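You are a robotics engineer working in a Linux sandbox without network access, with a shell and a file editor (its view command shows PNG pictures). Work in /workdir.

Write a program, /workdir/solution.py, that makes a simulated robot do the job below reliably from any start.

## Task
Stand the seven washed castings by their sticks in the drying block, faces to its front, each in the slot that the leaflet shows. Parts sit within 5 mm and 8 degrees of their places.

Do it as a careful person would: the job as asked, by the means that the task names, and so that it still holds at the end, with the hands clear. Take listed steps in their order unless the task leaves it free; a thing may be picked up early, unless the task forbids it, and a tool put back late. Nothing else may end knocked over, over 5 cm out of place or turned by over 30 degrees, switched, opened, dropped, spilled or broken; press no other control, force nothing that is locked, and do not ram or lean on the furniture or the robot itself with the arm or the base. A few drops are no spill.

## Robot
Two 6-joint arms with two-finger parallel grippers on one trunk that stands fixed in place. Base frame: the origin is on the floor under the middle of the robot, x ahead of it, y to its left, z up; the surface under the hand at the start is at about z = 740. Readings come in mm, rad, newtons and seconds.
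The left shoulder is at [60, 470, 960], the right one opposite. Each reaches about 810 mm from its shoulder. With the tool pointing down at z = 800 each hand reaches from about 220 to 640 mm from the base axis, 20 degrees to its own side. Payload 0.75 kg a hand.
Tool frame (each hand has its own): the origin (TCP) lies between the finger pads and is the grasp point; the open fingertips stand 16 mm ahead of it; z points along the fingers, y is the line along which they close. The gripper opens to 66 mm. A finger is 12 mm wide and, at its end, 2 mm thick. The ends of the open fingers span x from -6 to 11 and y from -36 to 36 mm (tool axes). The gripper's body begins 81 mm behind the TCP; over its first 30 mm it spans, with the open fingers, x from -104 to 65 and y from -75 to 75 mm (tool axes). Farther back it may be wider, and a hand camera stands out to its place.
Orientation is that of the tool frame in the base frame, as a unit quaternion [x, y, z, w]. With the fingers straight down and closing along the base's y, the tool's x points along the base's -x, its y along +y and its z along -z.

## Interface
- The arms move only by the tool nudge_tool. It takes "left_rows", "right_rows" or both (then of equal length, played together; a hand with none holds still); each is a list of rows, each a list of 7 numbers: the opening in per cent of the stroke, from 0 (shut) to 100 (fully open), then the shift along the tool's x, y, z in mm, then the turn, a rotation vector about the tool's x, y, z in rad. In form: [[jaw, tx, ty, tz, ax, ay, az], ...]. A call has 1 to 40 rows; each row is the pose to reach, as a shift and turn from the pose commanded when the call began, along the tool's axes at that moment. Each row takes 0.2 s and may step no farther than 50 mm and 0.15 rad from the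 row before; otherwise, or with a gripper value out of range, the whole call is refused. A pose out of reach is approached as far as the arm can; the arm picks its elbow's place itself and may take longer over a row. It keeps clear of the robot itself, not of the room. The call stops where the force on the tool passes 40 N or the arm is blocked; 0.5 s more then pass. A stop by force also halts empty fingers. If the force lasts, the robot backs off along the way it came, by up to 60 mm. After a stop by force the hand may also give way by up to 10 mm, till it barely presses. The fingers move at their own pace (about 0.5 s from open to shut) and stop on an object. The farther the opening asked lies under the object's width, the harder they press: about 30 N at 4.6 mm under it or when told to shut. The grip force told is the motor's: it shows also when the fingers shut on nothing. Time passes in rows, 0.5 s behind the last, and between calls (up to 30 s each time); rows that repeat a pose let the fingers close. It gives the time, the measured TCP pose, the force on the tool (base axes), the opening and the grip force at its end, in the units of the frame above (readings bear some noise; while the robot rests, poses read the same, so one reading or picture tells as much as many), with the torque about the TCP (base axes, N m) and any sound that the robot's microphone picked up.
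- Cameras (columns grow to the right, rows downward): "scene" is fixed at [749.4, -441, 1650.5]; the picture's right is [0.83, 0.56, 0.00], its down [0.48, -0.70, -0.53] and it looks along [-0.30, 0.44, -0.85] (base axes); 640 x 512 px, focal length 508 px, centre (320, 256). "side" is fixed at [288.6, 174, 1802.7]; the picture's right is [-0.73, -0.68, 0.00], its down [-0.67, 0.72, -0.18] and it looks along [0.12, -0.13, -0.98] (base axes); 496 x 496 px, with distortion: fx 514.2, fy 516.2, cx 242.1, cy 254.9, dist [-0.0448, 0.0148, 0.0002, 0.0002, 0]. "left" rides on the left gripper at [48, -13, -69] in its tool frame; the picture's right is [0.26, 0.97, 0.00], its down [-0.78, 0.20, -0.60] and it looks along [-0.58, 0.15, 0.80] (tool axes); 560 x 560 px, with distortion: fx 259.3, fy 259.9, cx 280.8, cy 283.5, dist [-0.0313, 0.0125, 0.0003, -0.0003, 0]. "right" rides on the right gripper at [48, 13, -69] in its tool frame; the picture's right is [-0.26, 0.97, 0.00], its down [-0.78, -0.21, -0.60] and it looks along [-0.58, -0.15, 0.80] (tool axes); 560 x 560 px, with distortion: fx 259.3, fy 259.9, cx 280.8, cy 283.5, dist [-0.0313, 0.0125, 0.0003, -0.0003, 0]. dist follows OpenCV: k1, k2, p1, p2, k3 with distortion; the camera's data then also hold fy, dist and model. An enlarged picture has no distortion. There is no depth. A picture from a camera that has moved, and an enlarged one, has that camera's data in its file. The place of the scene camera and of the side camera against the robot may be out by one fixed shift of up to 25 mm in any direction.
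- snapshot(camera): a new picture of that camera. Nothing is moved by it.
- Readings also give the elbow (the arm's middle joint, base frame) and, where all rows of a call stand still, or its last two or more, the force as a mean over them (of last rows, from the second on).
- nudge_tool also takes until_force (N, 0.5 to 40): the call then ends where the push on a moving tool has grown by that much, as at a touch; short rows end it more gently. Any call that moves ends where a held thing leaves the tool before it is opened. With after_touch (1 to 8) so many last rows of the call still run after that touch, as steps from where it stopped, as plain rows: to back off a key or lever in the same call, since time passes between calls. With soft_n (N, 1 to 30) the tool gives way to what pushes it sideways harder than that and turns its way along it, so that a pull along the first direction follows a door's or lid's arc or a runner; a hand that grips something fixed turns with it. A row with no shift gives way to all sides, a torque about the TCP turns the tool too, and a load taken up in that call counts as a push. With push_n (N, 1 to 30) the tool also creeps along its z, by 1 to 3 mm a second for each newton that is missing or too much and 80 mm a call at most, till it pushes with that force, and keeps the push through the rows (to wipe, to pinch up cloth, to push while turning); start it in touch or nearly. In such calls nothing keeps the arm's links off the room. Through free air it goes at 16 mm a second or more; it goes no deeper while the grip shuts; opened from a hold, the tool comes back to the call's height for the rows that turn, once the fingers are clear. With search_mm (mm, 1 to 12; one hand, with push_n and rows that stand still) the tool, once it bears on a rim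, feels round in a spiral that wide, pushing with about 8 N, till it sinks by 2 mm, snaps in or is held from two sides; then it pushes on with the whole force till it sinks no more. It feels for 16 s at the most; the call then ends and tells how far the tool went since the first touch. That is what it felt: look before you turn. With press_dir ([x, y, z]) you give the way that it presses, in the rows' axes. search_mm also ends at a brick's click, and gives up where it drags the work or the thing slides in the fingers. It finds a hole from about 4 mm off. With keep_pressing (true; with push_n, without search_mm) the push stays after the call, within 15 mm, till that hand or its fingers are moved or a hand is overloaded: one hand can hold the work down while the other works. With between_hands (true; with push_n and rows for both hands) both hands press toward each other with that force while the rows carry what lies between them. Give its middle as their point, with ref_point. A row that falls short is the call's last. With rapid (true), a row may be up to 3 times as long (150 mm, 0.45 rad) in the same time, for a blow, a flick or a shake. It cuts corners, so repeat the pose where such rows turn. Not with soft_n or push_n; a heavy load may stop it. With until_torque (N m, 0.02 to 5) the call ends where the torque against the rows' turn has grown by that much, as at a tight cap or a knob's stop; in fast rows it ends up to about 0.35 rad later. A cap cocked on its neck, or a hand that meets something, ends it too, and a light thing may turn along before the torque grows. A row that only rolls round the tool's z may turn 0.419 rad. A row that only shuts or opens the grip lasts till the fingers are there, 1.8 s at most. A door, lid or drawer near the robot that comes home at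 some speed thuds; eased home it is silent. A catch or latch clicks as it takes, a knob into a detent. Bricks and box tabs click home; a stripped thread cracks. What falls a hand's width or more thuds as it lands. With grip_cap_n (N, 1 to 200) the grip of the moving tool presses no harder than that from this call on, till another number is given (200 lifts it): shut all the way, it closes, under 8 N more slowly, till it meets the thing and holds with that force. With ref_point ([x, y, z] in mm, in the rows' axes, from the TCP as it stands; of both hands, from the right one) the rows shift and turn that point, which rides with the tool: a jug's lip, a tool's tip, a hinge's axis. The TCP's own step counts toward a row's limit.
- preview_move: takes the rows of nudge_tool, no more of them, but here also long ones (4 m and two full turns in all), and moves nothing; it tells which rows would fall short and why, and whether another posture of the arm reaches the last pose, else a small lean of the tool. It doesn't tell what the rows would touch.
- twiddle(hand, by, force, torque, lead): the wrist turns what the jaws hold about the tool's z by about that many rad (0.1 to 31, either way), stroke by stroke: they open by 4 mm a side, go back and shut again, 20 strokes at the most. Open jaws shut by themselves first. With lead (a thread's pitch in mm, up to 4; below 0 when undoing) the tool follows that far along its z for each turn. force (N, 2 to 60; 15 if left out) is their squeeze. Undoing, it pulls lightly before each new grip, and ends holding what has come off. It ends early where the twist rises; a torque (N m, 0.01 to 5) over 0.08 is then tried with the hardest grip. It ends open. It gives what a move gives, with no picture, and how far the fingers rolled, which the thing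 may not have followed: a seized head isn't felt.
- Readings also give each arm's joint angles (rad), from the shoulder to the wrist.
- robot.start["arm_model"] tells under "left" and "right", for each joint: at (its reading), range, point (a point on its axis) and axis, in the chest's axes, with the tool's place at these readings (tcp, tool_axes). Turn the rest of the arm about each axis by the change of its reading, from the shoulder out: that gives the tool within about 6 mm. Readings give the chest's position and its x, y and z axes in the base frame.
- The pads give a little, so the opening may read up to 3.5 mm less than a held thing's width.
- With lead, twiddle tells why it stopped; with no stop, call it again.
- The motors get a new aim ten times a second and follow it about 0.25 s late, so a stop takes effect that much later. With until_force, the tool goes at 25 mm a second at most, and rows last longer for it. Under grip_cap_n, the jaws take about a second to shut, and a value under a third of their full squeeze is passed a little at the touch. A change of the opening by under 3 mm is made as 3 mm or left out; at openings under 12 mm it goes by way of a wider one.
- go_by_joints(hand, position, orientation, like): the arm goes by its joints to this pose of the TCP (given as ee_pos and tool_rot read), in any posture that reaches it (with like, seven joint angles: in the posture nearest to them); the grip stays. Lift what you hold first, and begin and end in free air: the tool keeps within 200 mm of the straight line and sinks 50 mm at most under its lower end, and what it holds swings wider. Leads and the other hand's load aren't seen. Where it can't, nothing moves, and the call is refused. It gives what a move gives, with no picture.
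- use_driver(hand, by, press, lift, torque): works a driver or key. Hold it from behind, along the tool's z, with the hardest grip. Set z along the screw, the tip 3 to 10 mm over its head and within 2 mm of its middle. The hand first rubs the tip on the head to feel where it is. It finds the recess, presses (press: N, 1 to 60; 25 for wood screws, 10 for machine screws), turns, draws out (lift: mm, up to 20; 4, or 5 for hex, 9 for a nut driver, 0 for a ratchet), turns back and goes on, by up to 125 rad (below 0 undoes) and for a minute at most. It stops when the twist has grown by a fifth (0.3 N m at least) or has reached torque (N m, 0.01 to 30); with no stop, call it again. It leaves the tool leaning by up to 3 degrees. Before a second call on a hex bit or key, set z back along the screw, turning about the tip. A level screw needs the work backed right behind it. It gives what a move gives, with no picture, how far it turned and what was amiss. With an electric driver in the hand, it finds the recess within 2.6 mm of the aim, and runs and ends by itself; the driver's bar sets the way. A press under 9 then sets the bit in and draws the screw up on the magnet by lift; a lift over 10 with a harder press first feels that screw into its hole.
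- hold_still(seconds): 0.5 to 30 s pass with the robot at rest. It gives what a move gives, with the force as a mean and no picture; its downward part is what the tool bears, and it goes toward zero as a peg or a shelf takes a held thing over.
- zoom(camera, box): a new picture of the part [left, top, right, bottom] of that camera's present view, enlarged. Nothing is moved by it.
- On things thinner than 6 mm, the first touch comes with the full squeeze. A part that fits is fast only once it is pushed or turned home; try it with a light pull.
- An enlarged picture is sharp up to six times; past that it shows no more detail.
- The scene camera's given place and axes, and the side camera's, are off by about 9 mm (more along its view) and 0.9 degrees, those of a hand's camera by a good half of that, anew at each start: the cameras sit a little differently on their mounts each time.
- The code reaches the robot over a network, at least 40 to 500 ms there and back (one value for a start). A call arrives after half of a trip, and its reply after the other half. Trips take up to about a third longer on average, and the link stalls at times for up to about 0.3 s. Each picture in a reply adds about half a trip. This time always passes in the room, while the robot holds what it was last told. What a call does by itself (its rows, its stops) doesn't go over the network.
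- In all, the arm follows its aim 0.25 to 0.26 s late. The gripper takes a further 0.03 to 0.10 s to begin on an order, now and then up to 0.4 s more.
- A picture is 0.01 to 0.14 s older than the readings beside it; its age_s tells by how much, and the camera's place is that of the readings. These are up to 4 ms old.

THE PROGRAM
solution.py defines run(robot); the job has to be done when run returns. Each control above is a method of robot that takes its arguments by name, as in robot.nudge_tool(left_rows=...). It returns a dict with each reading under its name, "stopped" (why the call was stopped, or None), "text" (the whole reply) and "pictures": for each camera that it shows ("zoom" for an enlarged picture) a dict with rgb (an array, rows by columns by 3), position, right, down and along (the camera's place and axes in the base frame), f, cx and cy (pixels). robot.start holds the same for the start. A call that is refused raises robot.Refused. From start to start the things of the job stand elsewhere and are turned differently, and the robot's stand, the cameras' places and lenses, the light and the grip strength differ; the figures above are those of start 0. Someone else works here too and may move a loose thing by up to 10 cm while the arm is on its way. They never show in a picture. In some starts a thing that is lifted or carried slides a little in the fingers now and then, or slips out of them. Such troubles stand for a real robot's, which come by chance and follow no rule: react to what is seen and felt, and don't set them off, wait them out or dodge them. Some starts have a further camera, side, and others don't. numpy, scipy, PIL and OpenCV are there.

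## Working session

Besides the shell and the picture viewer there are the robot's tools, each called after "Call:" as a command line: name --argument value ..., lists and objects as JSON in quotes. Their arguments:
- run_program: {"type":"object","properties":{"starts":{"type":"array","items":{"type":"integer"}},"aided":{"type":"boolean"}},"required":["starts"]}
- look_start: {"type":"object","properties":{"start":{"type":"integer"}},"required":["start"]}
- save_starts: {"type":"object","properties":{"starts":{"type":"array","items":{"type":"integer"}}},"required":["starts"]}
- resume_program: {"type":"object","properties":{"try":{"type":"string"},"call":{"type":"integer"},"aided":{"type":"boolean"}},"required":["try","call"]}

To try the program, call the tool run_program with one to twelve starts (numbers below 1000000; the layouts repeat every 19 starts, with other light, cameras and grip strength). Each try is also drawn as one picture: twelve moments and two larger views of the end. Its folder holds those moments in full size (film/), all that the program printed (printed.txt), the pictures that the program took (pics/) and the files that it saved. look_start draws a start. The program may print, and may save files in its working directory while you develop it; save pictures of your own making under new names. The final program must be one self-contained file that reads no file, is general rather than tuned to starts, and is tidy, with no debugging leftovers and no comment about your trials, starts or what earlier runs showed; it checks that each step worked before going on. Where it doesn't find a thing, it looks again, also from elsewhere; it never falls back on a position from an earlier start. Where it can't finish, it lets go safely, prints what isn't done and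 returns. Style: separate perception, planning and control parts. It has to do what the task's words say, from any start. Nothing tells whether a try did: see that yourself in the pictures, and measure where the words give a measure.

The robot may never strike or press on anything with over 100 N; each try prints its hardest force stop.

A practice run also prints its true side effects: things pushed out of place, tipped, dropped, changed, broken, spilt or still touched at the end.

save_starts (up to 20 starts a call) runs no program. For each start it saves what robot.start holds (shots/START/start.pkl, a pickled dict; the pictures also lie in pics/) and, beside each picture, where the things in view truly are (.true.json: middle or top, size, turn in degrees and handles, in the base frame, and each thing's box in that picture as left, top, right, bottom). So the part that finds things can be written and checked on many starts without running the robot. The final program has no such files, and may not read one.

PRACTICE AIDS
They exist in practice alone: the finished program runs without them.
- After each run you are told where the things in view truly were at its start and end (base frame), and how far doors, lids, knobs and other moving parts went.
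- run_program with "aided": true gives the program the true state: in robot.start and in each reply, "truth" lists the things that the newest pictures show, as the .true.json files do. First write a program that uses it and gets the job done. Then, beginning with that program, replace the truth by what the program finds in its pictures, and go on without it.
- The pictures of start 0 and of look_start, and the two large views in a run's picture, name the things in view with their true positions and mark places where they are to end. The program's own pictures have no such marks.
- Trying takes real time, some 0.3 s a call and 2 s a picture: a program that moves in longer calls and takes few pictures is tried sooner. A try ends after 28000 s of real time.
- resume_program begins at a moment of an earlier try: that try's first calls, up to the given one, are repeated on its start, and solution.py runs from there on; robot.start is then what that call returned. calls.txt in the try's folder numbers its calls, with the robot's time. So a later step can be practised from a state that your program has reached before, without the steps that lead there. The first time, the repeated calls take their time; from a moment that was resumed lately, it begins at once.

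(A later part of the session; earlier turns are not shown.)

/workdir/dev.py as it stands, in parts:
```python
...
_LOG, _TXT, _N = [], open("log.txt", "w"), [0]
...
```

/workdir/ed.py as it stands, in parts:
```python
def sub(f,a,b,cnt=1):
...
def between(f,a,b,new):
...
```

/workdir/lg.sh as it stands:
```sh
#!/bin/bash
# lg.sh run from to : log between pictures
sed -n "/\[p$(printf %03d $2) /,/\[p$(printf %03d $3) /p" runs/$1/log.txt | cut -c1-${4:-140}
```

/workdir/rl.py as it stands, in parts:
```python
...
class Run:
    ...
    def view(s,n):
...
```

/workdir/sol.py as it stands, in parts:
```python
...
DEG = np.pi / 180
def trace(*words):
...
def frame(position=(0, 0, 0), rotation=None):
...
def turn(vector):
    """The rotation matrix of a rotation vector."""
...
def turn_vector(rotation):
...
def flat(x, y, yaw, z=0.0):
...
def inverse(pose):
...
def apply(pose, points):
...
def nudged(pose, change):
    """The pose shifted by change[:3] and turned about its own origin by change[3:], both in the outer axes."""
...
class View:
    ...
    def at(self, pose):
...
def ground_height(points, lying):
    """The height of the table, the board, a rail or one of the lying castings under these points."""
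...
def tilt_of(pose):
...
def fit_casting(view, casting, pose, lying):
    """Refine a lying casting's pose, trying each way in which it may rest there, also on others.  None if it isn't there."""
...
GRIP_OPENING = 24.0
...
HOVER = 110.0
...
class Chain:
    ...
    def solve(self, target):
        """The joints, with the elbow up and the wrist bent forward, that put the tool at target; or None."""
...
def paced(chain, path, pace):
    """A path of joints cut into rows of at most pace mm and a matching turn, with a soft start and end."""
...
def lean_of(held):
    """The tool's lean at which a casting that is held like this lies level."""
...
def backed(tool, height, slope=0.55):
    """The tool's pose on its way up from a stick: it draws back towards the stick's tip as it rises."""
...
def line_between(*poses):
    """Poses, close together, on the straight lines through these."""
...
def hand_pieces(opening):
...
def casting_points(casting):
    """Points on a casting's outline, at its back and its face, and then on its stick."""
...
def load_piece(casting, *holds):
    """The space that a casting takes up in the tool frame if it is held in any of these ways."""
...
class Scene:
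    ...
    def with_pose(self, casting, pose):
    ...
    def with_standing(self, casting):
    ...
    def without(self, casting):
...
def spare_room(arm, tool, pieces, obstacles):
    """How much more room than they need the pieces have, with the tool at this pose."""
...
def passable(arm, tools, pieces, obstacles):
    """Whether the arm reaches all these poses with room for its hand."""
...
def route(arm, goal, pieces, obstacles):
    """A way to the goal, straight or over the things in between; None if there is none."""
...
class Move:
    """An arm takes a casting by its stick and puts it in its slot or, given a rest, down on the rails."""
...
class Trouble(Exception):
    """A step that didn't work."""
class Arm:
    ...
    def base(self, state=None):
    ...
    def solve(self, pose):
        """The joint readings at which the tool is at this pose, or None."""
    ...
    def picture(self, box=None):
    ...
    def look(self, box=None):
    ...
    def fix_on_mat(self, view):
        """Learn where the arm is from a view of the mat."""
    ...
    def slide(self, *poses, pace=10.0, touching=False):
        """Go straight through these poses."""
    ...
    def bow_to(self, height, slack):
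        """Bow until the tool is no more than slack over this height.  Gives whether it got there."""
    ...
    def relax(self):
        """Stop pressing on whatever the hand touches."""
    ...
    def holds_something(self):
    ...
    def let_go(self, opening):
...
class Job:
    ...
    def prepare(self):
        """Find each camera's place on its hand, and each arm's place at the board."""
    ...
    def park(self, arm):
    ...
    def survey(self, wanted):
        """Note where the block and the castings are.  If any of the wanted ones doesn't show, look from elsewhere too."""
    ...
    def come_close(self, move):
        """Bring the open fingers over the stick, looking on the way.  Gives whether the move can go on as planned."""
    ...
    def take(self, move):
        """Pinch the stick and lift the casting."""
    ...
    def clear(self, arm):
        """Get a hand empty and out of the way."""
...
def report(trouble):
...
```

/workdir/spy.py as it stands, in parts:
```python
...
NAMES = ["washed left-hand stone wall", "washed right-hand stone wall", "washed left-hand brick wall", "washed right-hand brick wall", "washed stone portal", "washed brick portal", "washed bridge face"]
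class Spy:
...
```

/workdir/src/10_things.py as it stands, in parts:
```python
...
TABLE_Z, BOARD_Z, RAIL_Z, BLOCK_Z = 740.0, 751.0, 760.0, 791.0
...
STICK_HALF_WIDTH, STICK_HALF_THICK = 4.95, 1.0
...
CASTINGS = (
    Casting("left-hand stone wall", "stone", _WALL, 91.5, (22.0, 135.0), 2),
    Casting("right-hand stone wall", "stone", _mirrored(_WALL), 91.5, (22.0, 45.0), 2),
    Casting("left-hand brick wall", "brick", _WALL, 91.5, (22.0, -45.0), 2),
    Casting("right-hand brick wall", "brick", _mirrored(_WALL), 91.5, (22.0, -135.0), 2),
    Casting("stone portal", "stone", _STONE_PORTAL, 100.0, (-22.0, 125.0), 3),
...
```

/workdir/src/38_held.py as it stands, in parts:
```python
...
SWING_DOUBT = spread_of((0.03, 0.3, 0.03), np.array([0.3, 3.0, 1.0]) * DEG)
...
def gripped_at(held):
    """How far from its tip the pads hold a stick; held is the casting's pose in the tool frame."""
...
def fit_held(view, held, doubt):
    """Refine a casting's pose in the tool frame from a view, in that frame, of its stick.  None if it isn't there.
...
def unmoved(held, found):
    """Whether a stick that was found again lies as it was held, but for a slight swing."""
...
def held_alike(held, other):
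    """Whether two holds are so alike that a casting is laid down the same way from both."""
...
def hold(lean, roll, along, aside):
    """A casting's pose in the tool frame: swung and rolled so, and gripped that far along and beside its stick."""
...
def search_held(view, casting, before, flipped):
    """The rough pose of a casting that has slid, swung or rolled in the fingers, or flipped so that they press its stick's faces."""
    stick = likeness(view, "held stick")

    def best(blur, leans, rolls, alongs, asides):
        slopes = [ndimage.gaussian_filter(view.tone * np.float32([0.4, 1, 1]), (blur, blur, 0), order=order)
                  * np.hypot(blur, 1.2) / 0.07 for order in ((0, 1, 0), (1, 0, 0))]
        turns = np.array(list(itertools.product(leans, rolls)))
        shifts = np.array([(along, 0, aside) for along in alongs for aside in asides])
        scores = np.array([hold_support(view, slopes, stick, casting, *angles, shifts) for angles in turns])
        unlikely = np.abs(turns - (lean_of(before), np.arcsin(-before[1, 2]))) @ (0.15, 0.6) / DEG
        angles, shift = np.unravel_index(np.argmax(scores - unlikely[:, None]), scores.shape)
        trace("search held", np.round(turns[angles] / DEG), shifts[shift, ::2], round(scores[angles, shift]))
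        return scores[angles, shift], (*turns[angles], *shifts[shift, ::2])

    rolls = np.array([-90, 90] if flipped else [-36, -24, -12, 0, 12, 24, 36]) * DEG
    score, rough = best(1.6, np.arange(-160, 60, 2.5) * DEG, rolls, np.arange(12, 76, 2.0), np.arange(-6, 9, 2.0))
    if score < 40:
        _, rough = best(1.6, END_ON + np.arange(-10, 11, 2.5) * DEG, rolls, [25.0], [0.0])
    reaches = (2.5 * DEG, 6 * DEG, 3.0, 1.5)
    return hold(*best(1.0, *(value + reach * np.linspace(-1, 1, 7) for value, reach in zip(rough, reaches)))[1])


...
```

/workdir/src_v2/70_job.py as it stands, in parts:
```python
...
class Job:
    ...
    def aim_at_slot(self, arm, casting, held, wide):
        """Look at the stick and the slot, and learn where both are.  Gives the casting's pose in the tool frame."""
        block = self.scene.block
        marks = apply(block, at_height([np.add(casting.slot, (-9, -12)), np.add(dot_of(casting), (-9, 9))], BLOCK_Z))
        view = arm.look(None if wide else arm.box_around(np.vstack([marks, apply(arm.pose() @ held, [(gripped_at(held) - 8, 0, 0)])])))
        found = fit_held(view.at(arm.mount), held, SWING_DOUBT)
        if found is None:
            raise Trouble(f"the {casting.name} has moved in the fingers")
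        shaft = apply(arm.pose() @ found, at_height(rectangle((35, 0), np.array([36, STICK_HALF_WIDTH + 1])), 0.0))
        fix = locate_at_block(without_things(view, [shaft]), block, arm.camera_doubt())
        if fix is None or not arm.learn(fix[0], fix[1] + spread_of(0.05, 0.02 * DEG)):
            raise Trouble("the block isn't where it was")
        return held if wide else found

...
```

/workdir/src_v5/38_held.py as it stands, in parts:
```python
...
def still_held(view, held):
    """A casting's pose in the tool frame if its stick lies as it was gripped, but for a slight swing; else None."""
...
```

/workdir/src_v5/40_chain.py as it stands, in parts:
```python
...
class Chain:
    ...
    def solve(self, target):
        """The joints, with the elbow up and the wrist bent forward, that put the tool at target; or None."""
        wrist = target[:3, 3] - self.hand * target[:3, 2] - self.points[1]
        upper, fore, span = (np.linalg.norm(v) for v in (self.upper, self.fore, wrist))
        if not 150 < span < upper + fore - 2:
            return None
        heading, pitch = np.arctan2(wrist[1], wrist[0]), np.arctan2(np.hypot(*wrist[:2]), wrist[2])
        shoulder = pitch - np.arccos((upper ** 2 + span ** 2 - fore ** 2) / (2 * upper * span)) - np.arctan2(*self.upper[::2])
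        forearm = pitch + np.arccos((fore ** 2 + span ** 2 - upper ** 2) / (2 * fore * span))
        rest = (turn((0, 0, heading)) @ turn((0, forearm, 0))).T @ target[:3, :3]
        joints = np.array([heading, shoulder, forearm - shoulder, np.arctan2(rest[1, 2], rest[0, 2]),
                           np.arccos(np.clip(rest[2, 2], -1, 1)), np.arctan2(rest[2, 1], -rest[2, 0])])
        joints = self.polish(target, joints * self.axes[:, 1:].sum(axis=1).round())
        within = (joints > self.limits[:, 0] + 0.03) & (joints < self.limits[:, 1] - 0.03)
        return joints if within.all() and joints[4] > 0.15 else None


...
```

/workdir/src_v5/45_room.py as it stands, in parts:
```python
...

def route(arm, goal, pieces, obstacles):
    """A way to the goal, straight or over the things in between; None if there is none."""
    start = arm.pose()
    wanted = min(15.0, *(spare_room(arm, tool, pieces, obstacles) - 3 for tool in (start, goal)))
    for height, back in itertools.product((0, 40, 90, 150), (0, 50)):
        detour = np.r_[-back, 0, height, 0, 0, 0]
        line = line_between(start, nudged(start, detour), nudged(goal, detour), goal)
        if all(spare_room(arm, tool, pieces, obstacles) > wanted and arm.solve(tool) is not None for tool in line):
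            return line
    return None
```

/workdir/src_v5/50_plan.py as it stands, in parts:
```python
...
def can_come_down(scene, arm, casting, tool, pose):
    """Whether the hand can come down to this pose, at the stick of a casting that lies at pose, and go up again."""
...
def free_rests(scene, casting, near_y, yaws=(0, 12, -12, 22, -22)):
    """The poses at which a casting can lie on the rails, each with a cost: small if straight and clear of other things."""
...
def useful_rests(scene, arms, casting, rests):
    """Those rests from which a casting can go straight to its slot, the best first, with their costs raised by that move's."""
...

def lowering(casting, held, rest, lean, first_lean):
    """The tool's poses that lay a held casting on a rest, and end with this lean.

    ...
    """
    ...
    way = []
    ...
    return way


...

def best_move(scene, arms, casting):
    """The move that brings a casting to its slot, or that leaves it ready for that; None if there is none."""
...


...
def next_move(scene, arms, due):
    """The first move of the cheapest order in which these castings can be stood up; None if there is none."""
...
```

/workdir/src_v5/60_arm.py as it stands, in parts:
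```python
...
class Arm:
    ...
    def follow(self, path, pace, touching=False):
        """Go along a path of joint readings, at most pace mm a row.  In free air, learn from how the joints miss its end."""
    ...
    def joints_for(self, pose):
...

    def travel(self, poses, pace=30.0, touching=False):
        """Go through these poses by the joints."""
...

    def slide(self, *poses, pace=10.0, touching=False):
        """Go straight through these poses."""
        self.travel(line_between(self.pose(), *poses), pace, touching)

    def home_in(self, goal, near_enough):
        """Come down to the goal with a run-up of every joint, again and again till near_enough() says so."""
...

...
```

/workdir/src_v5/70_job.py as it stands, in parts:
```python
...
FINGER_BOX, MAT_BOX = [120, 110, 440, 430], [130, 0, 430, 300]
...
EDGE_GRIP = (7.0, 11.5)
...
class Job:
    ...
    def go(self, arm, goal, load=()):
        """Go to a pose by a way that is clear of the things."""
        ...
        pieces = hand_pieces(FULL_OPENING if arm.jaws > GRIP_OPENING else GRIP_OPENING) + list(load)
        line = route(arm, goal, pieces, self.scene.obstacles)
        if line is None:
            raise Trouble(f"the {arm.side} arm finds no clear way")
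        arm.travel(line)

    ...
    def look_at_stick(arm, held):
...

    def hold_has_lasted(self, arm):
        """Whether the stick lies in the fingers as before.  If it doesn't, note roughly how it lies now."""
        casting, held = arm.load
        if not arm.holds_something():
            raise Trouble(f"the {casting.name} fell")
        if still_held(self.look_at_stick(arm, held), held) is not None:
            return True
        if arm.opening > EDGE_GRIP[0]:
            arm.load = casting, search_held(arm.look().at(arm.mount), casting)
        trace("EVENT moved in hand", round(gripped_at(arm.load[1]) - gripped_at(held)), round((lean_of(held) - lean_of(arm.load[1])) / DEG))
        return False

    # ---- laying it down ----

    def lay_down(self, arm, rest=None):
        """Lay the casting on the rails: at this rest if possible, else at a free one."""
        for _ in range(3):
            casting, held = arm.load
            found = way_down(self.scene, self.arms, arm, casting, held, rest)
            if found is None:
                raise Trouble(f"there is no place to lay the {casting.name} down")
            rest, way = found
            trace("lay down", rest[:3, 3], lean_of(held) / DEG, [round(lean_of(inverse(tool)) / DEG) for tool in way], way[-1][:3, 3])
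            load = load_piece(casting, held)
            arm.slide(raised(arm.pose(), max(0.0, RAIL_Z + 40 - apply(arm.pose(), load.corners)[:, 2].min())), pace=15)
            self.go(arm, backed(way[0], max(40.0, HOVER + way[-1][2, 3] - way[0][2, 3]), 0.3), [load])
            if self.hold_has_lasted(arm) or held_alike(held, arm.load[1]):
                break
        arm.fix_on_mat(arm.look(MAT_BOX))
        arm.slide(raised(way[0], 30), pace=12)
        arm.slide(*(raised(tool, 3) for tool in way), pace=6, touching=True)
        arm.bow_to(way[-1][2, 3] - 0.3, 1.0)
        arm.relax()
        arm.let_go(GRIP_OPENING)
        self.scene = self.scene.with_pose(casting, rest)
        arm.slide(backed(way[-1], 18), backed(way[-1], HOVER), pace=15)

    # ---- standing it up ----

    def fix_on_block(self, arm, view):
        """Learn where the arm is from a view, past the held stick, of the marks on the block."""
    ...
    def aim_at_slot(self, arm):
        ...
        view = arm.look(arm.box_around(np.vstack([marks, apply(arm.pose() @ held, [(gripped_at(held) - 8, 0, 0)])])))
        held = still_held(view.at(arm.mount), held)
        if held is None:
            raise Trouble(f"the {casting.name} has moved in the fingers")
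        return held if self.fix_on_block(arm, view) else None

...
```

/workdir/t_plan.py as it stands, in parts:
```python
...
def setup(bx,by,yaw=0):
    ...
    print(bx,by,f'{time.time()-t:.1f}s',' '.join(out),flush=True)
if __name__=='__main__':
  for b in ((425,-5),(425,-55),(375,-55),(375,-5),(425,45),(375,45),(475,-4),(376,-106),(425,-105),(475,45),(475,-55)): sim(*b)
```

View /workdir/v/a.png

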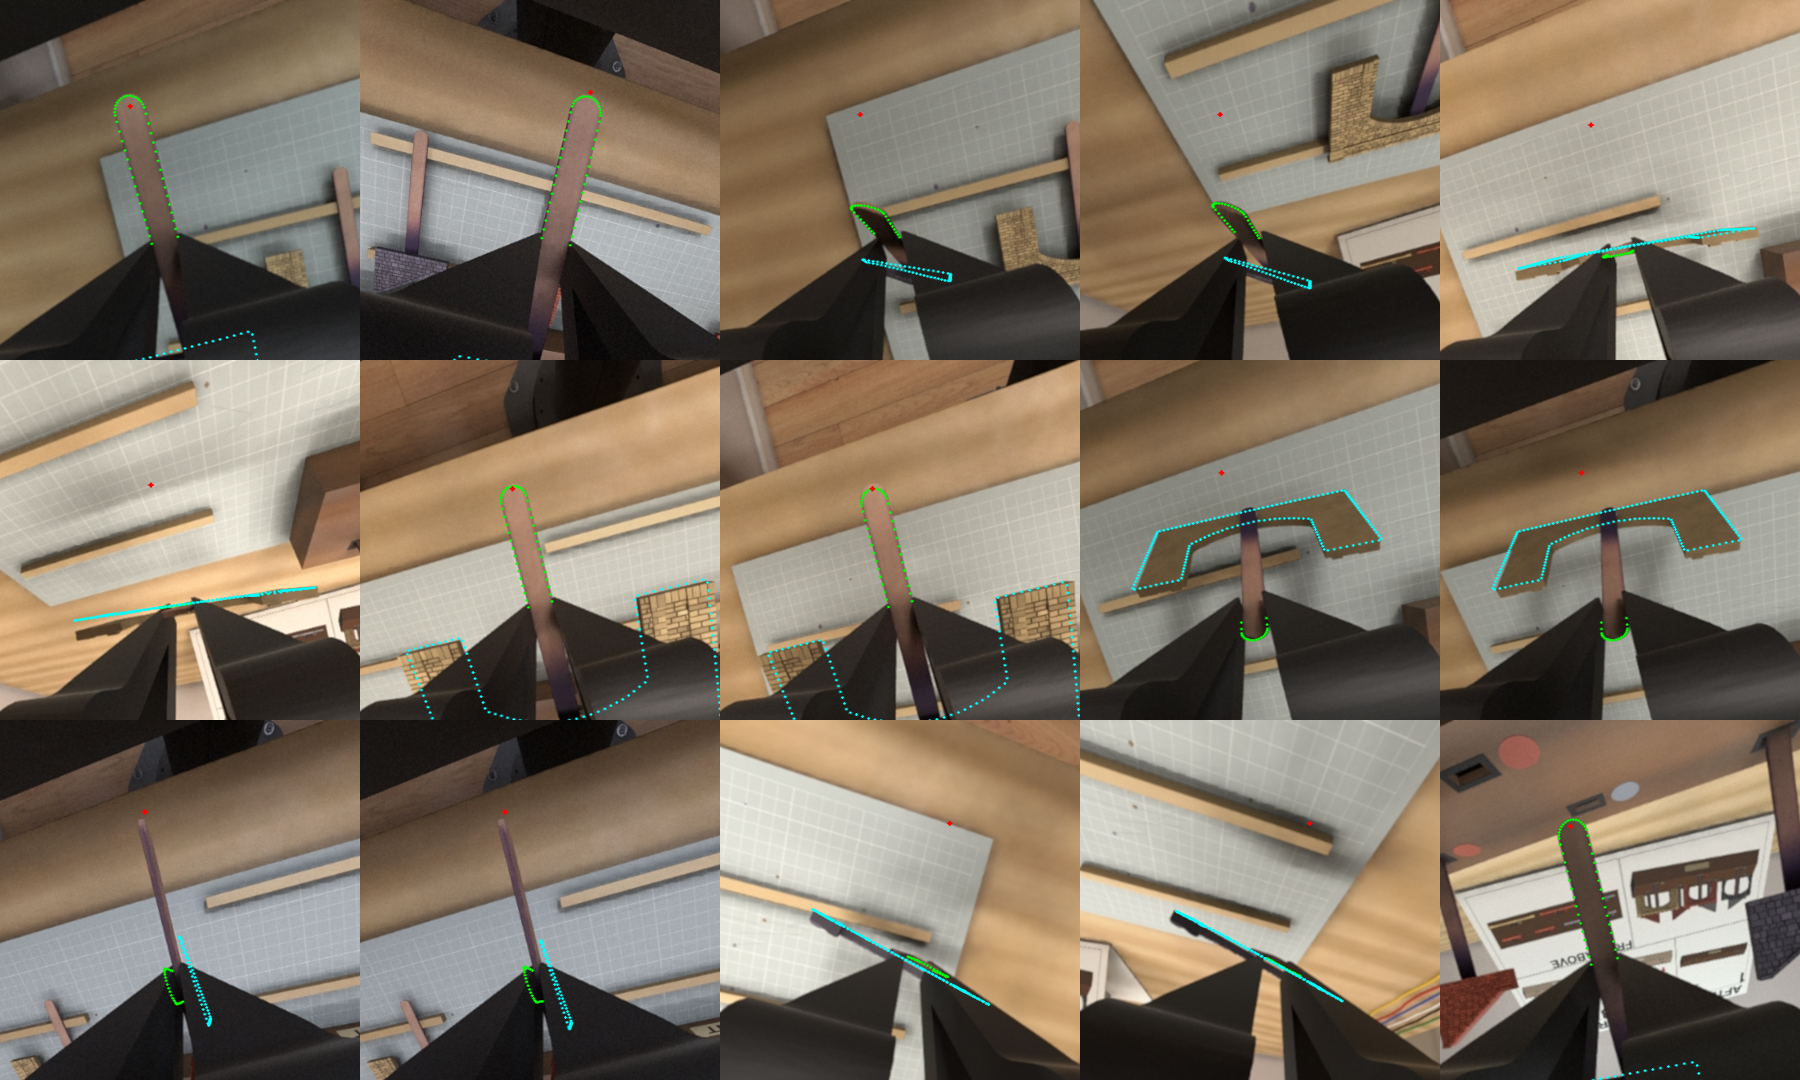

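```bash
cd /workdir; cat > /tmp/e.py <<'E'
from ed import *
sub('38_held.py','    if score < 40:','    if score < (15 if flipped else 40):')
between('50_plan.py','def lowering(','def best_move(','''def tipped(casting, rest, pitch, roll):
    """The pose of a casting that is tilted so and touches the ground; let go, it would sink back on to this rest."""
    points = np.vstack(casting_points(casting))
    pose = rest @ frame(rotation=turn((0, pitch, 0)) @ turn((roll, 0, 0)))
    heights = apply(pose, points)[:, 2]
    foot = points[heights < heights.min() + 2].mean(axis=0)
    pose = frame(apply(rest, foot) - apply(pose, foot)) @ pose
    placed = apply(pose, points)
    return raised(pose, (ground_height(placed, ()) - placed[:, 2]).max() + STICK_HALF_THICK)


def way_down(scene, arms, arm, casting, held, rest=None):
    """Where an arm can lay down a casting that it holds like this, and the tool's pose for letting go; or None.

    The casting is laid as level as the hand can bring it.  One that hangs down is left with its far end on the mat.
    """
    rests = sorted(free_rests(scene, casting, arm.pose()[1, 3], yaws=(0,)), key=lambda rated: rated[0])
    choices = [] if rest is None else [rest]
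    choices += [pose for _, pose in [*itertools.islice(useful_rests(scene, arms, casting, rests), 12), *rests]]
    tilts = sorted(itertools.product(range(-20, 71, 10), range(-60, 61, 15)), key=lambda tilt: np.hypot(tilt[0] - 1, 1.3 * tilt[1]))
    pieces = hand_pieces(GRIP_OPENING)
    for least, most in ((0, 12), (12, 35), (35, 55), (55, 76)):
        for pose, tilt in itertools.product(choices, (tilt for tilt in tilts if least <= np.hypot(*tilt) < most)):
            touching = tipped(casting, pose, *np.array(tilt) * DEG) @ inverse(held)
            for tool in (raised(touching, short) for short in (0, 3, 7)):
                if passable(arm, [tool, raised(tool, 30), backed(tool, HOVER, 0.3)], pieces, scene.obstacles):
                    if can_come_down(scene, arm, casting, tool, pose):
                        return pose, tool
    return None


''')
between('70_job.py','    def hold_has_lasted(','    # ---- standing it up','''    def hold_has_lasted(self, arm):
        """Whether the stick lies in the fingers as before.  If it doesn't, note roughly how it lies now."""
        casting, held = arm.load
        if not arm.holds_something():
            raise Trouble(f"the {casting.name} fell")
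        flipped = arm.opening < EDGE_GRIP[0]
        found = None if flipped else fit_held(self.look_at_stick(arm, held), held, SWING_DOUBT)
        if unmoved(held, found):
            return True
        arm.load = casting, search_held(arm.look().at(arm.mount), casting, held, flipped) if found is None else found
        trace("EVENT moved in hand", round(gripped_at(arm.load[1]) - gripped_at(held)), round((lean_of(held) - lean_of(arm.load[1])) / DEG), round(np.arcsin(-arm.load[1][1, 2]) / DEG))
        return False

    # ---- laying it down ----

    def lay_down(self, arm, rest=None):
        """Lay the casting on the rails: at this rest if possible, else at a free one."""
        for _ in range(3):
            casting, held = arm.load
            found = way_down(self.scene, self.arms, arm, casting, held, rest)
            if found is None:
                raise Trouble(f"there is no place to lay the {casting.name} down")
            rest, tool = found
            trace("lay down", rest[:3, 3], lean_of(held) / DEG, turn_vector((inverse(rest) @ tool @ held)[:3, :3]) / DEG, tool[:3, 3])
            load = load_piece(casting, held)
            arm.slide(raised(arm.pose(), max(0.0, RAIL_Z + 40 - apply(arm.pose(), load.corners)[:, 2].min())), pace=15)
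            self.go(arm, backed(tool, HOVER, 0.3), [load])
            if self.hold_has_lasted(arm) or held_alike(held, arm.load[1]):
                break
        arm.fix_on_mat(arm.look(MAT_BOX))
        arm.slide(raised(tool, 30), pace=12)
        arm.slide(raised(tool, 3), pace=6, touching=True)
        arm.bow_to(tool[2, 3] - 0.3, 1.0)
        arm.relax()
        arm.let_go(GRIP_OPENING)
        self.scene = self.scene.with_pose(casting, rest)
        finger_under_stick = abs(tool[2, 1]) > 0.3
        arm.slide(tool @ frame((0, 0, -30)) if finger_under_stick else backed(tool, 18), pace=10)
        arm.slide(backed(tool, HOVER), pace=15)

''')
sub('70_job.py','''        held = still_held(view.at(arm.mount), held)
        if held is None:
            raise Trouble(f"the {casting.name} has moved in the fingers")
        return held if self.fix_on_block(arm, view) else None''','''        found = fit_held(view.at(arm.mount), held, SWING_DOUBT)
        if not unmoved(held, found):
            raise Trouble(f"the {casting.name} has moved in the fingers")
        return found if self.fix_on_block(arm, view) else None''')
E
PYTHONPATH=.:$PYTHONPATH python /tmp/e.py; python build.py
cat > t17.py <<'E'
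from t_plan import *
from multiprocessing import Pool
import collections,random
def cases(b):
    arms,sc=setup(*b); out=[]
    while len(sc.done)<7:
        left=[c for c in CASTINGS if c not in sc.done]; g=next_move(sc,arms,[c for c in left if c.step==left[0].step])
        if g is None: break
        out.append((b,sc,CASTINGS.index(g.casting),g.arm.side,backed(g.tool(sc.poses[g.casting]),HOVER,0.15)))
        sc=sc.with_pose(g.casting,g.rest) if g.rest is not None else sc.with_standing(g.casting)
    return out
H=[(25,0,50),(35,0,58),(-10,0,30),(-45,24,34),(-65,0,20),(-65,-30,28),(-105,0,14),(-150,0,40),(25,90,50),(25,-90,50),(-60,90,25),(-60,-90,25)]
def test(case):
    b,sc,k,side,tool=case; arms,_=setup(*b); arm=arms[side=='right']; j=arm.solve(tool)
    if j is None: return []
    arm.joints=j; c=CASTINGS[k]; sc=sc.without(c); res=[]
    for h in H:
        held=hold(h[0]*DEG,h[1]*DEG,h[2],0); t=time.time(); f=way_down(sc,arms,arm,c,held); dt=time.time()-t
        ok=f and route(arm,backed(f[1],HOVER,0.3),hand_pieces(GRIP_OPENING)+[load_piece(c,held)],sc.obstacles) is not None
        res.append((b,k,side,h,f and int(round(tilt_of(f[1]@held)/DEG,-1)),ok,dt))
    return res
if __name__=='__main__':
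    if not os.path.exists('v/cs.pkl'):
        with Pool() as p: pickle.dump(sum(p.map(cases,[(425,-5),(375,-55),(425,45),(475,-4),(376,-106),(475,-55)]),[]),open('v/cs.pkl','wb'))
    cs=pickle.load(open('v/cs.pkl','rb'))[::int(sys.argv[1])]
    with Pool() as p: R=sum(p.map(test,cs),[])
    pickle.dump(R,open('v/R.pkl','wb'))
    for h in H: print(h,dict(collections.Counter(r[4] for r in R if r[3]==h)),'noroute',sum(r[5] is False for r in R if r[3]==h),'time',round(max(r[6] for r in R if r[3]==h),1))
E
sed -i '1a import os,sys' t17.py; time python t17.py 3
```

```text
(25, 0, 50) {0: 19, 40: 1} noroute 0 time 0.2
(35, 0, 58) {0: 14, 10: 5, None: 1} noroute 0 time 0.2
(-10, 0, 30) {10: 15, 0: 5} noroute 0 time 0.2
(-45, 24, 34) {10: 17, 20: 3} noroute 0 time 0.5
(-65, 0, 20) {20: 8, 30: 3, 10: 9} noroute 0 time 0.7
(-65, -30, 28) {20: 9, 30: 5, 10: 6} noroute 1 time 1.1
(-105, 0, 14) {50: 5, 40: 6, 30: 9} noroute 0 time 3.5
(-150, 0, 40) {60: 7, 70: 12, None: 1} noroute 6 time 10.3
(25, 90, 50) {40: 10, 30: 6, 60: 1, 50: 3} noroute 0 time 2.6
(25, -90, 50) {30: 11, 50: 4, 40: 4, None: 1} noroute 0 time 1.2
(-60, 90, 25) {20: 11, 30: 8, 50: 1} noroute 3 time 1.1
(-60, -90, 25) {20: 9, 30: 9, 50: 1, None: 1} noroute 3 time 1.2
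real	1m55.717s
user	3m34.436s
sys	0m0.226s
```

```bash
cd /workdir; cat > /tmp/q.py <<'E'
from t17 import *
R=pickle.load(open('v/R.pkl','rb')); cs=pickle.load(open('v/cs.pkl','rb'))[::3]
n=0
for case in cs:
  b,sc,k,side,tool=case; arms,_=setup(*b); arm=arms[side=='right']; j=arm.solve(tool)
  if j is None: continue
  for h in H:
    r=R[n]; n+=1
    if r[5] is False:
        arm.joints=j; c=CASTINGS[k]; s=sc.without(c); held=hold(h[0]*DEG,h[1]*DEG,h[2],0); f=way_down(s,arms,arm,c,held); g=backed(f[1],HOVER,0.3)
        pcs=hand_pieces(GRIP_OPENING)+[load_piece(c,held)]; line=line_between(tool,g)
        print(b,k,side,h,r[4],f[0][1,3].round(),'room',round(spare_room(arm,tool,pcs,s.obstacles)),round(min(spare_room(arm,t,pcs,s.obstacles) for t in line)),round(spare_room(arm,g,pcs,s.obstacles)),'noik',sum(arm.solve(t) is None for t in line),len(line),j.round(1),arm.solve(g).round(1))
print(arm.chain.limits)
E
PYTHONPATH=.:$PYTHONPATH python /tmp/q.py
```

```text
(425, -5) 1 right (-65, -30, 28) 20 -400.0 room 10 12 80 noik 1 11 [0.1 0.4 1.7 0.1 1.5 0.1] [ 0.1 -0.3  2.7  2.5  0.2 -2. ]
(425, -5) 1 right (-150, 0, 40) 60 -400.0 room 80 42 48 noik 2 19 [0.1 0.4 1.7 0.1 1.5 0.1] [-0.3  0.3  2.6  2.1  1.4  2.9]
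(425, -5) 4 left (-150, 0, 40) 60 370.0 room 85 52 74 noik 5 18 [0.2 0.4 1.6 0.1 1.5 0.2] [0.  0.2 2.7 2.7 1.2 3. ]
(375, -55) 4 left (-150, 0, 40) 70 390.0 room 85 52 71 noik 2 18 [0.3 0.3 1.8 0.1 1.4 0.3] [0.  0.1 2.7 2.4 1.2 3. ]
(425, 45) 3 left (-60, 90, 25) 30 -110.0 room 23 25 51 noik 1 14 [ 1.   0.5  1.4 -0.2  1.1  1.1] [ 1.3  0.6  1.5 -1.6  0.6 -2.5]
(425, 45) 6 right (-60, -90, 25) 30 -280.0 room 20 18 53 noik 2 14 [0.5 0.6 1.4 0.2 1.6 0.5] [ 0.8  0.1  2.6 -2.7  0.7 -2.2]
(475, -4) 0 left (-60, 90, 25) 20 -70.0 room 9 8 43 noik 1 13 [0.7 0.9 0.8 0.4 1.6 1.1] [ 1.2  0.7  1.5 -1.6  0.6 -2.8]
(475, -4) 1 right (-60, -90, 25) 20 70.0 room 26 16 43 noik 1 25 [ 0.2  0.2  2.  -0.   0.8  0.2] [ 1.2  0.7  1.5 -1.7  0.6 -2.8]
(475, -4) 2 right (-150, 0, 40) 60 -420.0 room 36 41 68 noik 7 19 [0.8 0.9 0.8 0.3 1.7 0.8] [-0.4  0.4  2.4  2.1  1.4  3. ]
(376, -106) 4 left (-150, 0, 40) 70 390.0 room 85 52 72 noik 6 18 [0.4 0.4 1.7 0.2 1.4 0.4] [0.3 0.1 2.7 2.7 1.1 2.9]
(376, -106) 4 left (-60, 90, 25) 30 380.0 room 16 16 30 noik 1 14 [0.4 0.4 1.7 0.2 1.4 0.4] [ 0.9 -0.1  2.8 -2.6  0.8 -2.2]
(475, -55) 0 right (-60, -90, 25) 20 140.0 room 51 42 42 noik 1 13 [ 1.   0.3  1.9 -0.6  0.8  1.4] [ 1.3  0.7  1.4 -1.6  0.6 -2.8]
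(475, -55) 6 right (-150, 0, 40) 60 -280.0 room 52 53 59 noik 7 18 [0.3 0.6 1.3 0.1 1.6 0.3] [0.2 0.3 2.5 2.8 1.1 3. ]
[[-3.05  3.05]
 [-1.82  1.22]
 [ 0.03  3.11]
 [-3.05  3.05]
 [-1.83  2.2 ]
 [-3.05  3.05]]
```

```bash
cd /workdir; cat > /tmp/q.py <<'E'
from rl import *
import glob,os
J=[]
for d in glob.glob('runs/023*')+glob.glob('runs/018*')+glob.glob('runs/022*'):
    J+=[e[4] for e in pickle.load(open(d+'/log.pkl','rb')) if e[0]=='play']
J=np.array(J); print(np.percentile(J,[0,0.1,1,99,99.9,100],axis=0)); print(np.percentile(np.abs(J[:,3]),[90,99,100]))
E
PYTHONPATH=.:$PYTHONPATH python /tmp/q.py
```

```text
[[-0.09 -0.42  0.5  -2.5   0.17 -2.52]
 [-0.07 -0.31  0.53 -2.4   0.22 -2.42]
 [-0.01 -0.3   0.59 -1.99  0.4  -0.02]
 [ 1.29  1.16  2.39  0.4   1.71  2.67]
 [ 1.36  1.18  2.64  0.48  1.85  2.85]
 [ 1.39  1.19  2.71  0.5   1.9   2.88]]
[1.73 1.99 2.5 ]
```

```bash
cd /workdir; cat > /tmp/e.py <<'E'
from ed import *
between('45_room.py','def route(',None,'''def route(arm, goal, pieces, obstacles):
    """A path of joints to the goal, straight or over the things in between; None if there is none."""
    start, end = arm.pose(), arm.joints_for(goal)
    wanted = min(15.0, *(spare_room(arm, tool, pieces, obstacles) - 3 for tool in (start, goal)))
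    for most_gaps, height, back in itertools.product((0, np.inf), (0, 40, 90, 150), (0, 50)):
        detour = np.r_[-back, 0, height, 0, 0, 0]
        line = line_between(start, nudged(start, detour), nudged(goal, detour), goal)[:-1]
        path = [joints for joints in map(arm.solve, line) if joints is not None]
        if len(line) - len(path) <= most_gaps:
            tools = map(arm.pose_at, paced(arm.chain, [arm.joints, *path, end], 20))
            if all(spare_room(arm, tool, pieces, obstacles) > wanted for tool in tools):
                return [*path, end]
    return None
''')
sub('70_job.py','''        line = route(arm, goal, pieces, self.scene.obstacles)
        if line is None:
            raise Trouble(f"the {arm.side} arm finds no clear way")
        arm.travel(line)''','''        path = route(arm, goal, pieces, self.scene.obstacles)
        if path is None:
            raise Trouble(f"the {arm.side} arm finds no clear way")
        arm.follow(path, 30)''')
between('60_arm.py','    def travel(','    def home_in(','''    def slide(self, *poses, pace=10.0, touching=False):
        """Go straight through these poses."""
        self.follow([self.joints_for(pose) for pose in line_between(self.pose(), *poses)], pace, touching)

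''')
E
PYTHONPATH=.:$PYTHONPATH python /tmp/e.py; python build.py; grep -n "travel" src/*; time python t17.py 3
```

```text
(25, 0, 50) {0: 19, 40: 1} noroute 0 time 0.2
(35, 0, 58) {0: 14, 10: 5, None: 1} noroute 0 time 0.2
(-10, 0, 30) {10: 15, 0: 5} noroute 0 time 0.2
(-45, 24, 34) {10: 17, 20: 3} noroute 0 time 0.6
(-65, 0, 20) {20: 8, 30: 3, 10: 9} noroute 0 time 0.6
(-65, -30, 28) {20: 9, 30: 5, 10: 6} noroute 0 time 1.1
(-105, 0, 14) {50: 5, 40: 6, 30: 9} noroute 0 time 3.4
(-150, 0, 40) {60: 7, 70: 12, None: 1} noroute 0 time 10.6
(25, 90, 50) {40: 10, 30: 6, 60: 1, 50: 3} noroute 0 time 2.6
(25, -90, 50) {30: 11, 50: 4, 40: 4, None: 1} noroute 0 time 1.4
(-60, 90, 25) {20: 11, 30: 8, 50: 1} noroute 0 time 1.2
(-60, -90, 25) {20: 9, 30: 9, 50: 1, None: 1} noroute 0 time 1.4
real	1m37.970s
user	3m4.868s
sys	0m0.191s
```

```bash
cd /workdir; sed -i 's/if not 150 < span < upper + fore - 2:/if not 200 < span < upper + fore - 2:/' src/40_chain.py
cat > exp6.py <<'E'


def truth(arm, k, tag):
    arm.picture(); t = arm.robot.truth.get(NAMES[k], {})
    c = t.get("centre") and apply(arm.base(), t["centre"]).round()
    trace("TRUTH", _N[0], k, tag, "o", arm.opening, c, t.get("yaw"), t.get("tilt"), t.get("foot_top_z"))

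def _run(robot):
    global way_down
    job = Job(Spy(robot)); job.prepare(); job.survey(CASTINGS); L, R = job.arms
    for arm, k, lean, pitch, roll in ((R, 6, -30, 30, 0), (L, 5, -40, 50, 0), (L, 2, -20, 30, 30), (R, 0, -35, 70, 0), (L, 4, -10, 30, -30), (R, 1, -15, 30, -30), (R, 6, -40, 70, 0)):
        try:
            c = CASTINGS[k]; move = Move(arm, c, 48, lean * DEG, 0.0); truth(arm, k, "before")
            job.come_close(move); rest = job.scene.poses[c]; job.take(move); job.hold_has_lasted(arm)
            rest = flat(*rest[:2, 3], 0.0, RAIL_Z + 1)
            tool = tipped(c, rest, pitch * DEG, roll * DEG) @ inverse(arm.load[1])
            trace("TRUTH passable", passable(arm, [tool, raised(tool, 30), backed(tool, HOVER, 0.3)], hand_pieces(GRIP_OPENING), job.scene.obstacles), spare_room(arm, tool, hand_pieces(GRIP_OPENING), job.scene.obstacles))
            way_down = lambda *a: (rest, tool)
            job.lay_down(arm)
            job.go(arm, backed(Move(arm, c, 48, 0.0, 0.0).tool(rest), 110))
            truth(arm, k, "laid")
            v = arm.look(); arm.fix_on_mat(v); p = fit_casting(arm.placed(v), c, rest, [])
            if p is not None: job.scene = job.scene.with_pose(c, p)
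        except Trouble as t:
            report(t); job.clear(arm)
        job.park(arm)
E
python build.py dev.py spy.py exp6.py; python lint.py | tail
```

```text
unused: ['random', '_time']
```

Call:
run_program --starts '[4]' --aided true

```text
start 4: the program ran to its end; ended at 461 s after 252 calls; force stops 0; side effects: none; picture: runs/024_start4/film.png
truly, at the start (base frame, mm): drying block middle [443.0, -5.0, 771.0], turned -90.0 degrees; washed stone portal middle [379.0, 390.0, 764.0], turned -90.0 degrees; washed brick portal middle [376.0, 260.0, 764.0], turned -90.0 degrees; washed bridge face middle [376.0, -282.0, 764.0], turned -90.0 degrees; washed left-hand stone wall middle [327.0, -87.0, 764.0], turned -90.0 degrees; washed right-hand stone wall middle [383.0, -413.0, 764.0], turned -90.0 degrees; washed left-hand brick wall middle [327.0, 123.0, 764.0], turned -90.0 degrees; washed right-hand brick wall middle [327.0, 12.0, 764.0], turned -90.0 degrees; long work board middle [375.0, -5.0, 750.0], turned -90.0 degrees
truly, at the end (base frame, mm): drying block middle [443.0, -5.0, 771.0], turned -90.0 degrees; washed stone portal middle [386.0, 380.0, 764.0], turned -79.0 degrees; washed brick portal middle [373.0, 259.0, 764.0], turned -90.0 degrees; washed bridge face middle [367.0, -284.0, 763.0], turned -90.0 degrees; washed left-hand stone wall middle [326.0, -100.0, 764.0], turned -82.0 degrees; washed right-hand stone wall middle [389.0, -415.0, 764.0], turned -88.0 degrees; washed left-hand brick wall middle [329.0, 126.0, 764.0], turned -92.0 degrees; washed right-hand brick wall middle [327.0, 12.0, 764.0], turned -90.0 degrees; yellow plug middle [341.0, 608.0, 746.0], turned -91.0 degrees; red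 plug middle [293.0, 625.0, 746.0], turned -91.0 degrees; blue plug middle [341.0, 642.0, 746.0], turned -91.0 degrees; black plug middle [341.0, 676.0, 746.0], turned -91.0 degrees; red lead middle [571.0, 624.0, 742.0]; white lead middle [571.0, 658.0, 742.0]; yellow lead middle [619.0, 607.0, 742.0]; blue lead middle [619.0, 641.0, 742.0]
51 moved in hand 0 3 0
69 moved in hand 0 3 0
```

```bash
cd /workdir; grep "TRUTH\|lay down\|EVENT" runs/024_start4/log.txt | cut -c1-150
```

```text
TRUTH 19 6 before o 66.0 [  -7. -262.  763.] -90.0 0 [760.0, 768.0]
TRUTH passable True 26.52246025848824
lay down [ -56.77 -277.17  761.  ] -29.619281159319325 [ 0. 30.  0.] [  -0.25 -277.83  803.22]
TRUTH 26 6 laid o 23.7 [  -9. -265.  763.] -92.0 0 [760.0, 768.0]
TRUTH 28 5 before o 66.0 [  6. 273. 764.] -90.0 0 [760.0, 768.0]
TRUTH passable True 45.26903528207677
lay down [-56.75 265.02 761.  ] -40.48518942501465 [-0. 50. -0.] [ 19.63 265.47 820.79]
TRUTH 35 5 laid o 23.9 [  3. 272. 763.] -90.0 0 [760.0, 768.0]
TRUTH 37 2 before o 23.9 [-41. 135. 763.] -90.0 0 [760.0, 769.0]
TRUTH passable True 32.80425775038181
lay down [-112.99  124.8   761.  ] -19.91196392890655 [29.31 29.31 -7.85] [-47.89 118.07 809.33]
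TRUTH 44 2 laid o 23.9 [-40. 139. 763.] -92.0 0 [760.0, 769.0]
TRUTH 46 0 before o 23.7 [-60. -68. 763.] -90.0 0 [760.0, 769.0]
TRUTH passable True 48.229745298754025
lay down [-113.4   -85.33  761.  ] -34.89790697364284 [-0. 70.  0.] [ -8.8  -85.18 837.84]
EVENT moved in hand 0 3 0
TRUTH 53 0 laid o 23.9 [-61. -81. 763.] -82.0 0 [760.0, 769.0]
TRUTH 55 4 before o 23.9 [  6. 403. 763.] -90.0 0 [760.0, 769.0]
TRUTH passable True 33.066190772375684
lay down [-57.08 395.05 761.  ] -9.682167020699472 [-29.31  29.31   7.85] [ 13.9  405.74 810.9 ]
TRUTH 62 4 laid o 23.9 [ 13. 393. 763.] -79.0 0 [760.0, 769.0]
TRUTH 64 1 before o 23.9 [   5. -393.  763.] -90.0 0 [760.0, 769.0]
TRUTH passable True 30.185871277826767
lay down [ -56.69 -404.77  761.  ] -14.970821697874063 [-29.31  29.31   7.85] [  11.32 -397.67  809.6 ]
EVENT moved in hand 0 3 0
TRUTH 71 1 laid o 23.9 [  10. -395.  763.] -88.0 0 [760.0, 769.0]
TRUTH 73 6 before o 23.9 [  -9. -265.  763.] -92.0 0 [760.0, 768.0]
TRUTH passable True 53.17751391244113
lay down [ -60.09 -277.47  761.  ] -40.416572682188765 [ 0. 70. -0.] [  36.12 -277.13  832.06]
TRUTH 80 6 laid o 23.7 [ -15. -264.  762.] -90.0 2 [757.0, 770.0]
```

```bash
cd /workdir; for s in 110 113 115; do echo == $s; grep -v "moved in hand" runs/023_start$s/printed.txt; done; grep -B3 "survey incomplete" runs/023_start110/log.txt runs/023_start113/log.txt runs/023_start115/log.txt -h | cut -c1-150; grep -h "match block" runs/023*/log.txt | awk '{printf "%.2f ", $3}'
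```

```text
== 110
37 stall
38 the right-hand brick wall has moved in the fingers
147 survey incomplete
159 survey incomplete
All seven castings stand in their slots.
== 113
57 the left-hand stone wall has moved in the fingers
78 the left-hand stone wall has moved in the fingers
125 the brick portal's stick doesn't go into its slot
147 stall
148 the brick portal has moved in the fingers
194 survey incomplete
All seven castings stand in their slots.
== 115
56 the right arm was stopped: stopped in row 7 (right hand): the he
78 the left arm was stopped: stopped in row 8 (left hand): the held
122 the bridge face has moved in the fingers
156 the stone portal has moved in the fingers
193 survey incomplete
205 survey incomplete
All seven castings stand in their slots.
      miss [-5  0 -2  6 -4 -9] turn [-124 -143  155  -10  -39 -115]
match block 0.18000796
block shares [0.03 0.   0.08 0.08 0.08 0.26 0.01 0.09 0.21 0.   0.   0.14 0.25 0.36 0.09 0.13 0.29]
EVENT survey incomplete
--
      miss [ 6  1  1  1 -6  3] turn [-155 -119  110   -6   -6 -147]
match block 0.2069678
block shares [0.04 0.07 0.75 0.12 0.18 0.38 0.34 0.21 0.26 0.38 0.95 0.84 0.46 0.53 0.48 0.37 0.17 0.43 0.32 0.08 0.51 0.31 0.19 0.24 0.31 0.38 0.53 0
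EVENT survey incomplete
--
      miss [-4  1  2 -3 -4 -3] turn [-166  -91   99  -14  -41 -154]
match block 0.1751274
block shares [0.07 0.53 0.15 0.07 0.82 0.13 0.08 0.74 0.   0.44 0.27 0.14 0.43 0.06 0.11 0.35]
EVENT survey incomplete
--
      miss [-2 -2  4 -1 -1  2] turn [-153 -124  137  -13  -41 -149]
match block 0.17475048
block shares [0.   0.03 0.05 0.22 0.12 0.22 0.14 0.07 0.27 0.15 0.43 0.03 0.1  0.05 0.3  0.11 0.19 0.18]
EVENT survey incomplete
--
      miss [ 0 -1  1 -2 -1 -2] turn [-165 -100   87   -9   -5 -163]
match block 0.17913333
block shares [0.   0.12 0.42 0.11 0.25 0.   0.01 0.23 0.35 0.05 0.43 0.01 0.05 0.51 0.   0.18 0.35 0.   0.29 0.34 0.16 0.19 0.26 0.33 0.17 0.5  0.2  0
EVENT survey incomplete
0.54 0.51 0.39 0.42 0.52 0.39 0.42 0.53 0.40 0.43 0.52 0.39 0.42 0.52 0.23 0.53 0.46 0.30 0.32 0.50 0.47 0.18 0.21 0.24 0.55 0.29 0.58 0.31 0.50 0.49 0.34 0.39 0.42 0.18 0.20 0.57 0.29 0.52 0.51 0.32 0.42 0.35 0.17 0.18 0.22 0.51 0.31 0.52 0.54 0.49 0.44 0.54 0.53 0.33 
```

```bash
cd /workdir; ./lg.sh 023_start113 123 126 130 | grep -v "miss \[ \?-\?[0-9]* \|^  t="; echo; ./lg.sh 023_start113 145 148 130 | grep -v "^      miss\|^  t="; echo;  ./lg.sh 023_start110 36 39 130 | grep -v "^      miss\|^  t="; python mont.py v/a.png 4 0.7 runs/023_start113/p12{4,5}.png runs/023_start113/p147.png runs/023_start110/p037.png
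```

```text
  [p123 right f=259 tcp [-15.2  13.1 867.6]]
block marks [ 4.33 -1.4   3.5 ] 5.0786843
block shares [0.79 0.71 0.92]
learn right [ 3.47 -0.32  2.99  0.13 -0.3  -0.45] 1 [0.1  0.15 0.11 0.02 0.03 0.04]
  [p124 right f=637 tcp [ 38.7   9.8 848.5]]
held [ 0.   -0.14 -0.   -0.02 -0.37 -0.18  0.03] [1. 1.]
block marks [-0.24  1.09 -0.26] 2.620498
block shares [0.92 1.   0.93]
learn right [ 0.05  0.8  -0.04  0.03  0.08 -0.07] 2 [0.2  0.19 0.15 0.05 0.05 0.1 ]
slot miss [-0.35 -0.47] 3.7 [-0.18 -0.22  0.17]
bow 1.2 [-0.68 -0.77 -3.88]
sink 5.0 [-0.6  -1.37] [-0.32  0.69 -9.82] [-0.09 -0.31 -0.32]
sink 6.0 [-0.1   0.21] [ -0.37   0.37 -17.09] [ 0.12 -0.18 -0.17]
sink 6.0 [-0.11  0.11] [ -0.18   1.01 -23.38] [ 0.31  0.02 -0.18]
sink 6.0 [-0.05  0.3 ] [  1.27   0.93 -23.79] [0.47 0.58 0.07]
  [p125 right f=838 tcp [ 41.7  13.2 816.2]]
shaft [0.   0.05 0.81 0.03 1.07 0.43] 1.0 0.04
EVENT the brick portal's stick doesn't go into its slot
  [p126 right f=780 tcp [-69.9  11.8 899.6]]

  [p145 right f=735 tcp [-16.4   9.6 875.8]]
held [ 0.   -0.18 -0.    0.   -0.34 -0.22  0.04] [0.97 1.  ]
  [p146 right f=259 tcp [-16.3   9.7 875.9]]
block marks [4.4  0.68 6.15] 3.923294
block shares [0.81 0.66 0.9 ]
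learn right [ 3.61  1.45  4.1   0.35 -0.62 -0.58] 3 [0.09 0.15 0.12 0.02 0.04 0.04]
  [p147 right f=600 tcp [ 38.4  13.  857. ]]
held [ 0.   -0.22 -0.    0.03 -0.35 -0.27  0.05] [0.97 1.  ]
block marks [-2.12  0.84  0.39] 2.5442793
block shares [0.87 1.   0.85]
learn right [ 0.07  0.17 -0.09  0.03  0.07 -0.05] 0 [0.14 0.18 0.19 0.04 0.06 0.08]
slot miss [-1.23  0.59] 3.3 [-0.2  -0.36  0.15]
slot miss [-0.35  0.69] 3.9 [0.01 0.31 0.14]
bow 3.2 [-0.06  1.95  0.77]
sink 5.0 [-0.63 -1.36] [2.29 2.96 0.27] [-0.29  1.05 -0.82]
sink 7.5 [-3.54 -5.69] [-0.13 -0.29  0.12] [-0.13  1.28 -1.25]
sink 10.0 [-4.04 -6.77] [ 0.44 -0.58 -0.06] [-0.63  1.32 -0.88]
EVENT stall
  [p148 right f=607 tcp [ 37.9  13.2 857.4]]

  [p036 right f=259 tcp [  28.3 -133.9  884.7]]
block marks [ 5.69 -1.39  0.2 ] 1.1689429
block shares [0.94 0.96 0.73]
learn right [ 5.24 -0.95  0.35  0.14  0.02 -0.36] 4 [0.37 0.81 0.48 0.13 0.18 0.25]
  [p037 right f=581 tcp [  81.8 -135.   860.7]]
held [-0.   -0.24  0.    0.08  1.83 -0.33 -0.07] [0.94 0.48]
block marks [-7.29  1.9   4.71] 1.5538509
block shares [1.   1.   0.79]
learn right [ 0.35  1.28  0.08 -0.05  0.16 -0.18] 1 [0.37 1.14 0.6  0.28 0.24 0.51]
slot miss [ 0.23 -0.03] 5.2 [-0.21  0.29 -0.03]
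bow 1.2 [ 0.73 -0.2  -0.92]
sink 5.0 [-1.07 -1.05] [ 1.44  1.15 -0.91] [-0.    0.69 -0.31]
sink 7.5 [-3.59 -3.25] [ 0.1   0.96 -1.29] [ 0.14  0.94 -0.49]
sink 10.0 [-4.76 -5.26] [-1.59  0.37 -1.73] [-0.04  1.35 -0.61]
EVENT stall
  [p038 right f=589 tcp [  81.4 -135.1  860.3]]
held [-0.   -0.24  0.   -0.02 -0.44 -0.58 -0.08] [0.97 0.35]
EVENT the right-hand brick wall has moved in the fingers
  [p039 right f=723 tcp [ -68.8 -134.   899.9]]
```

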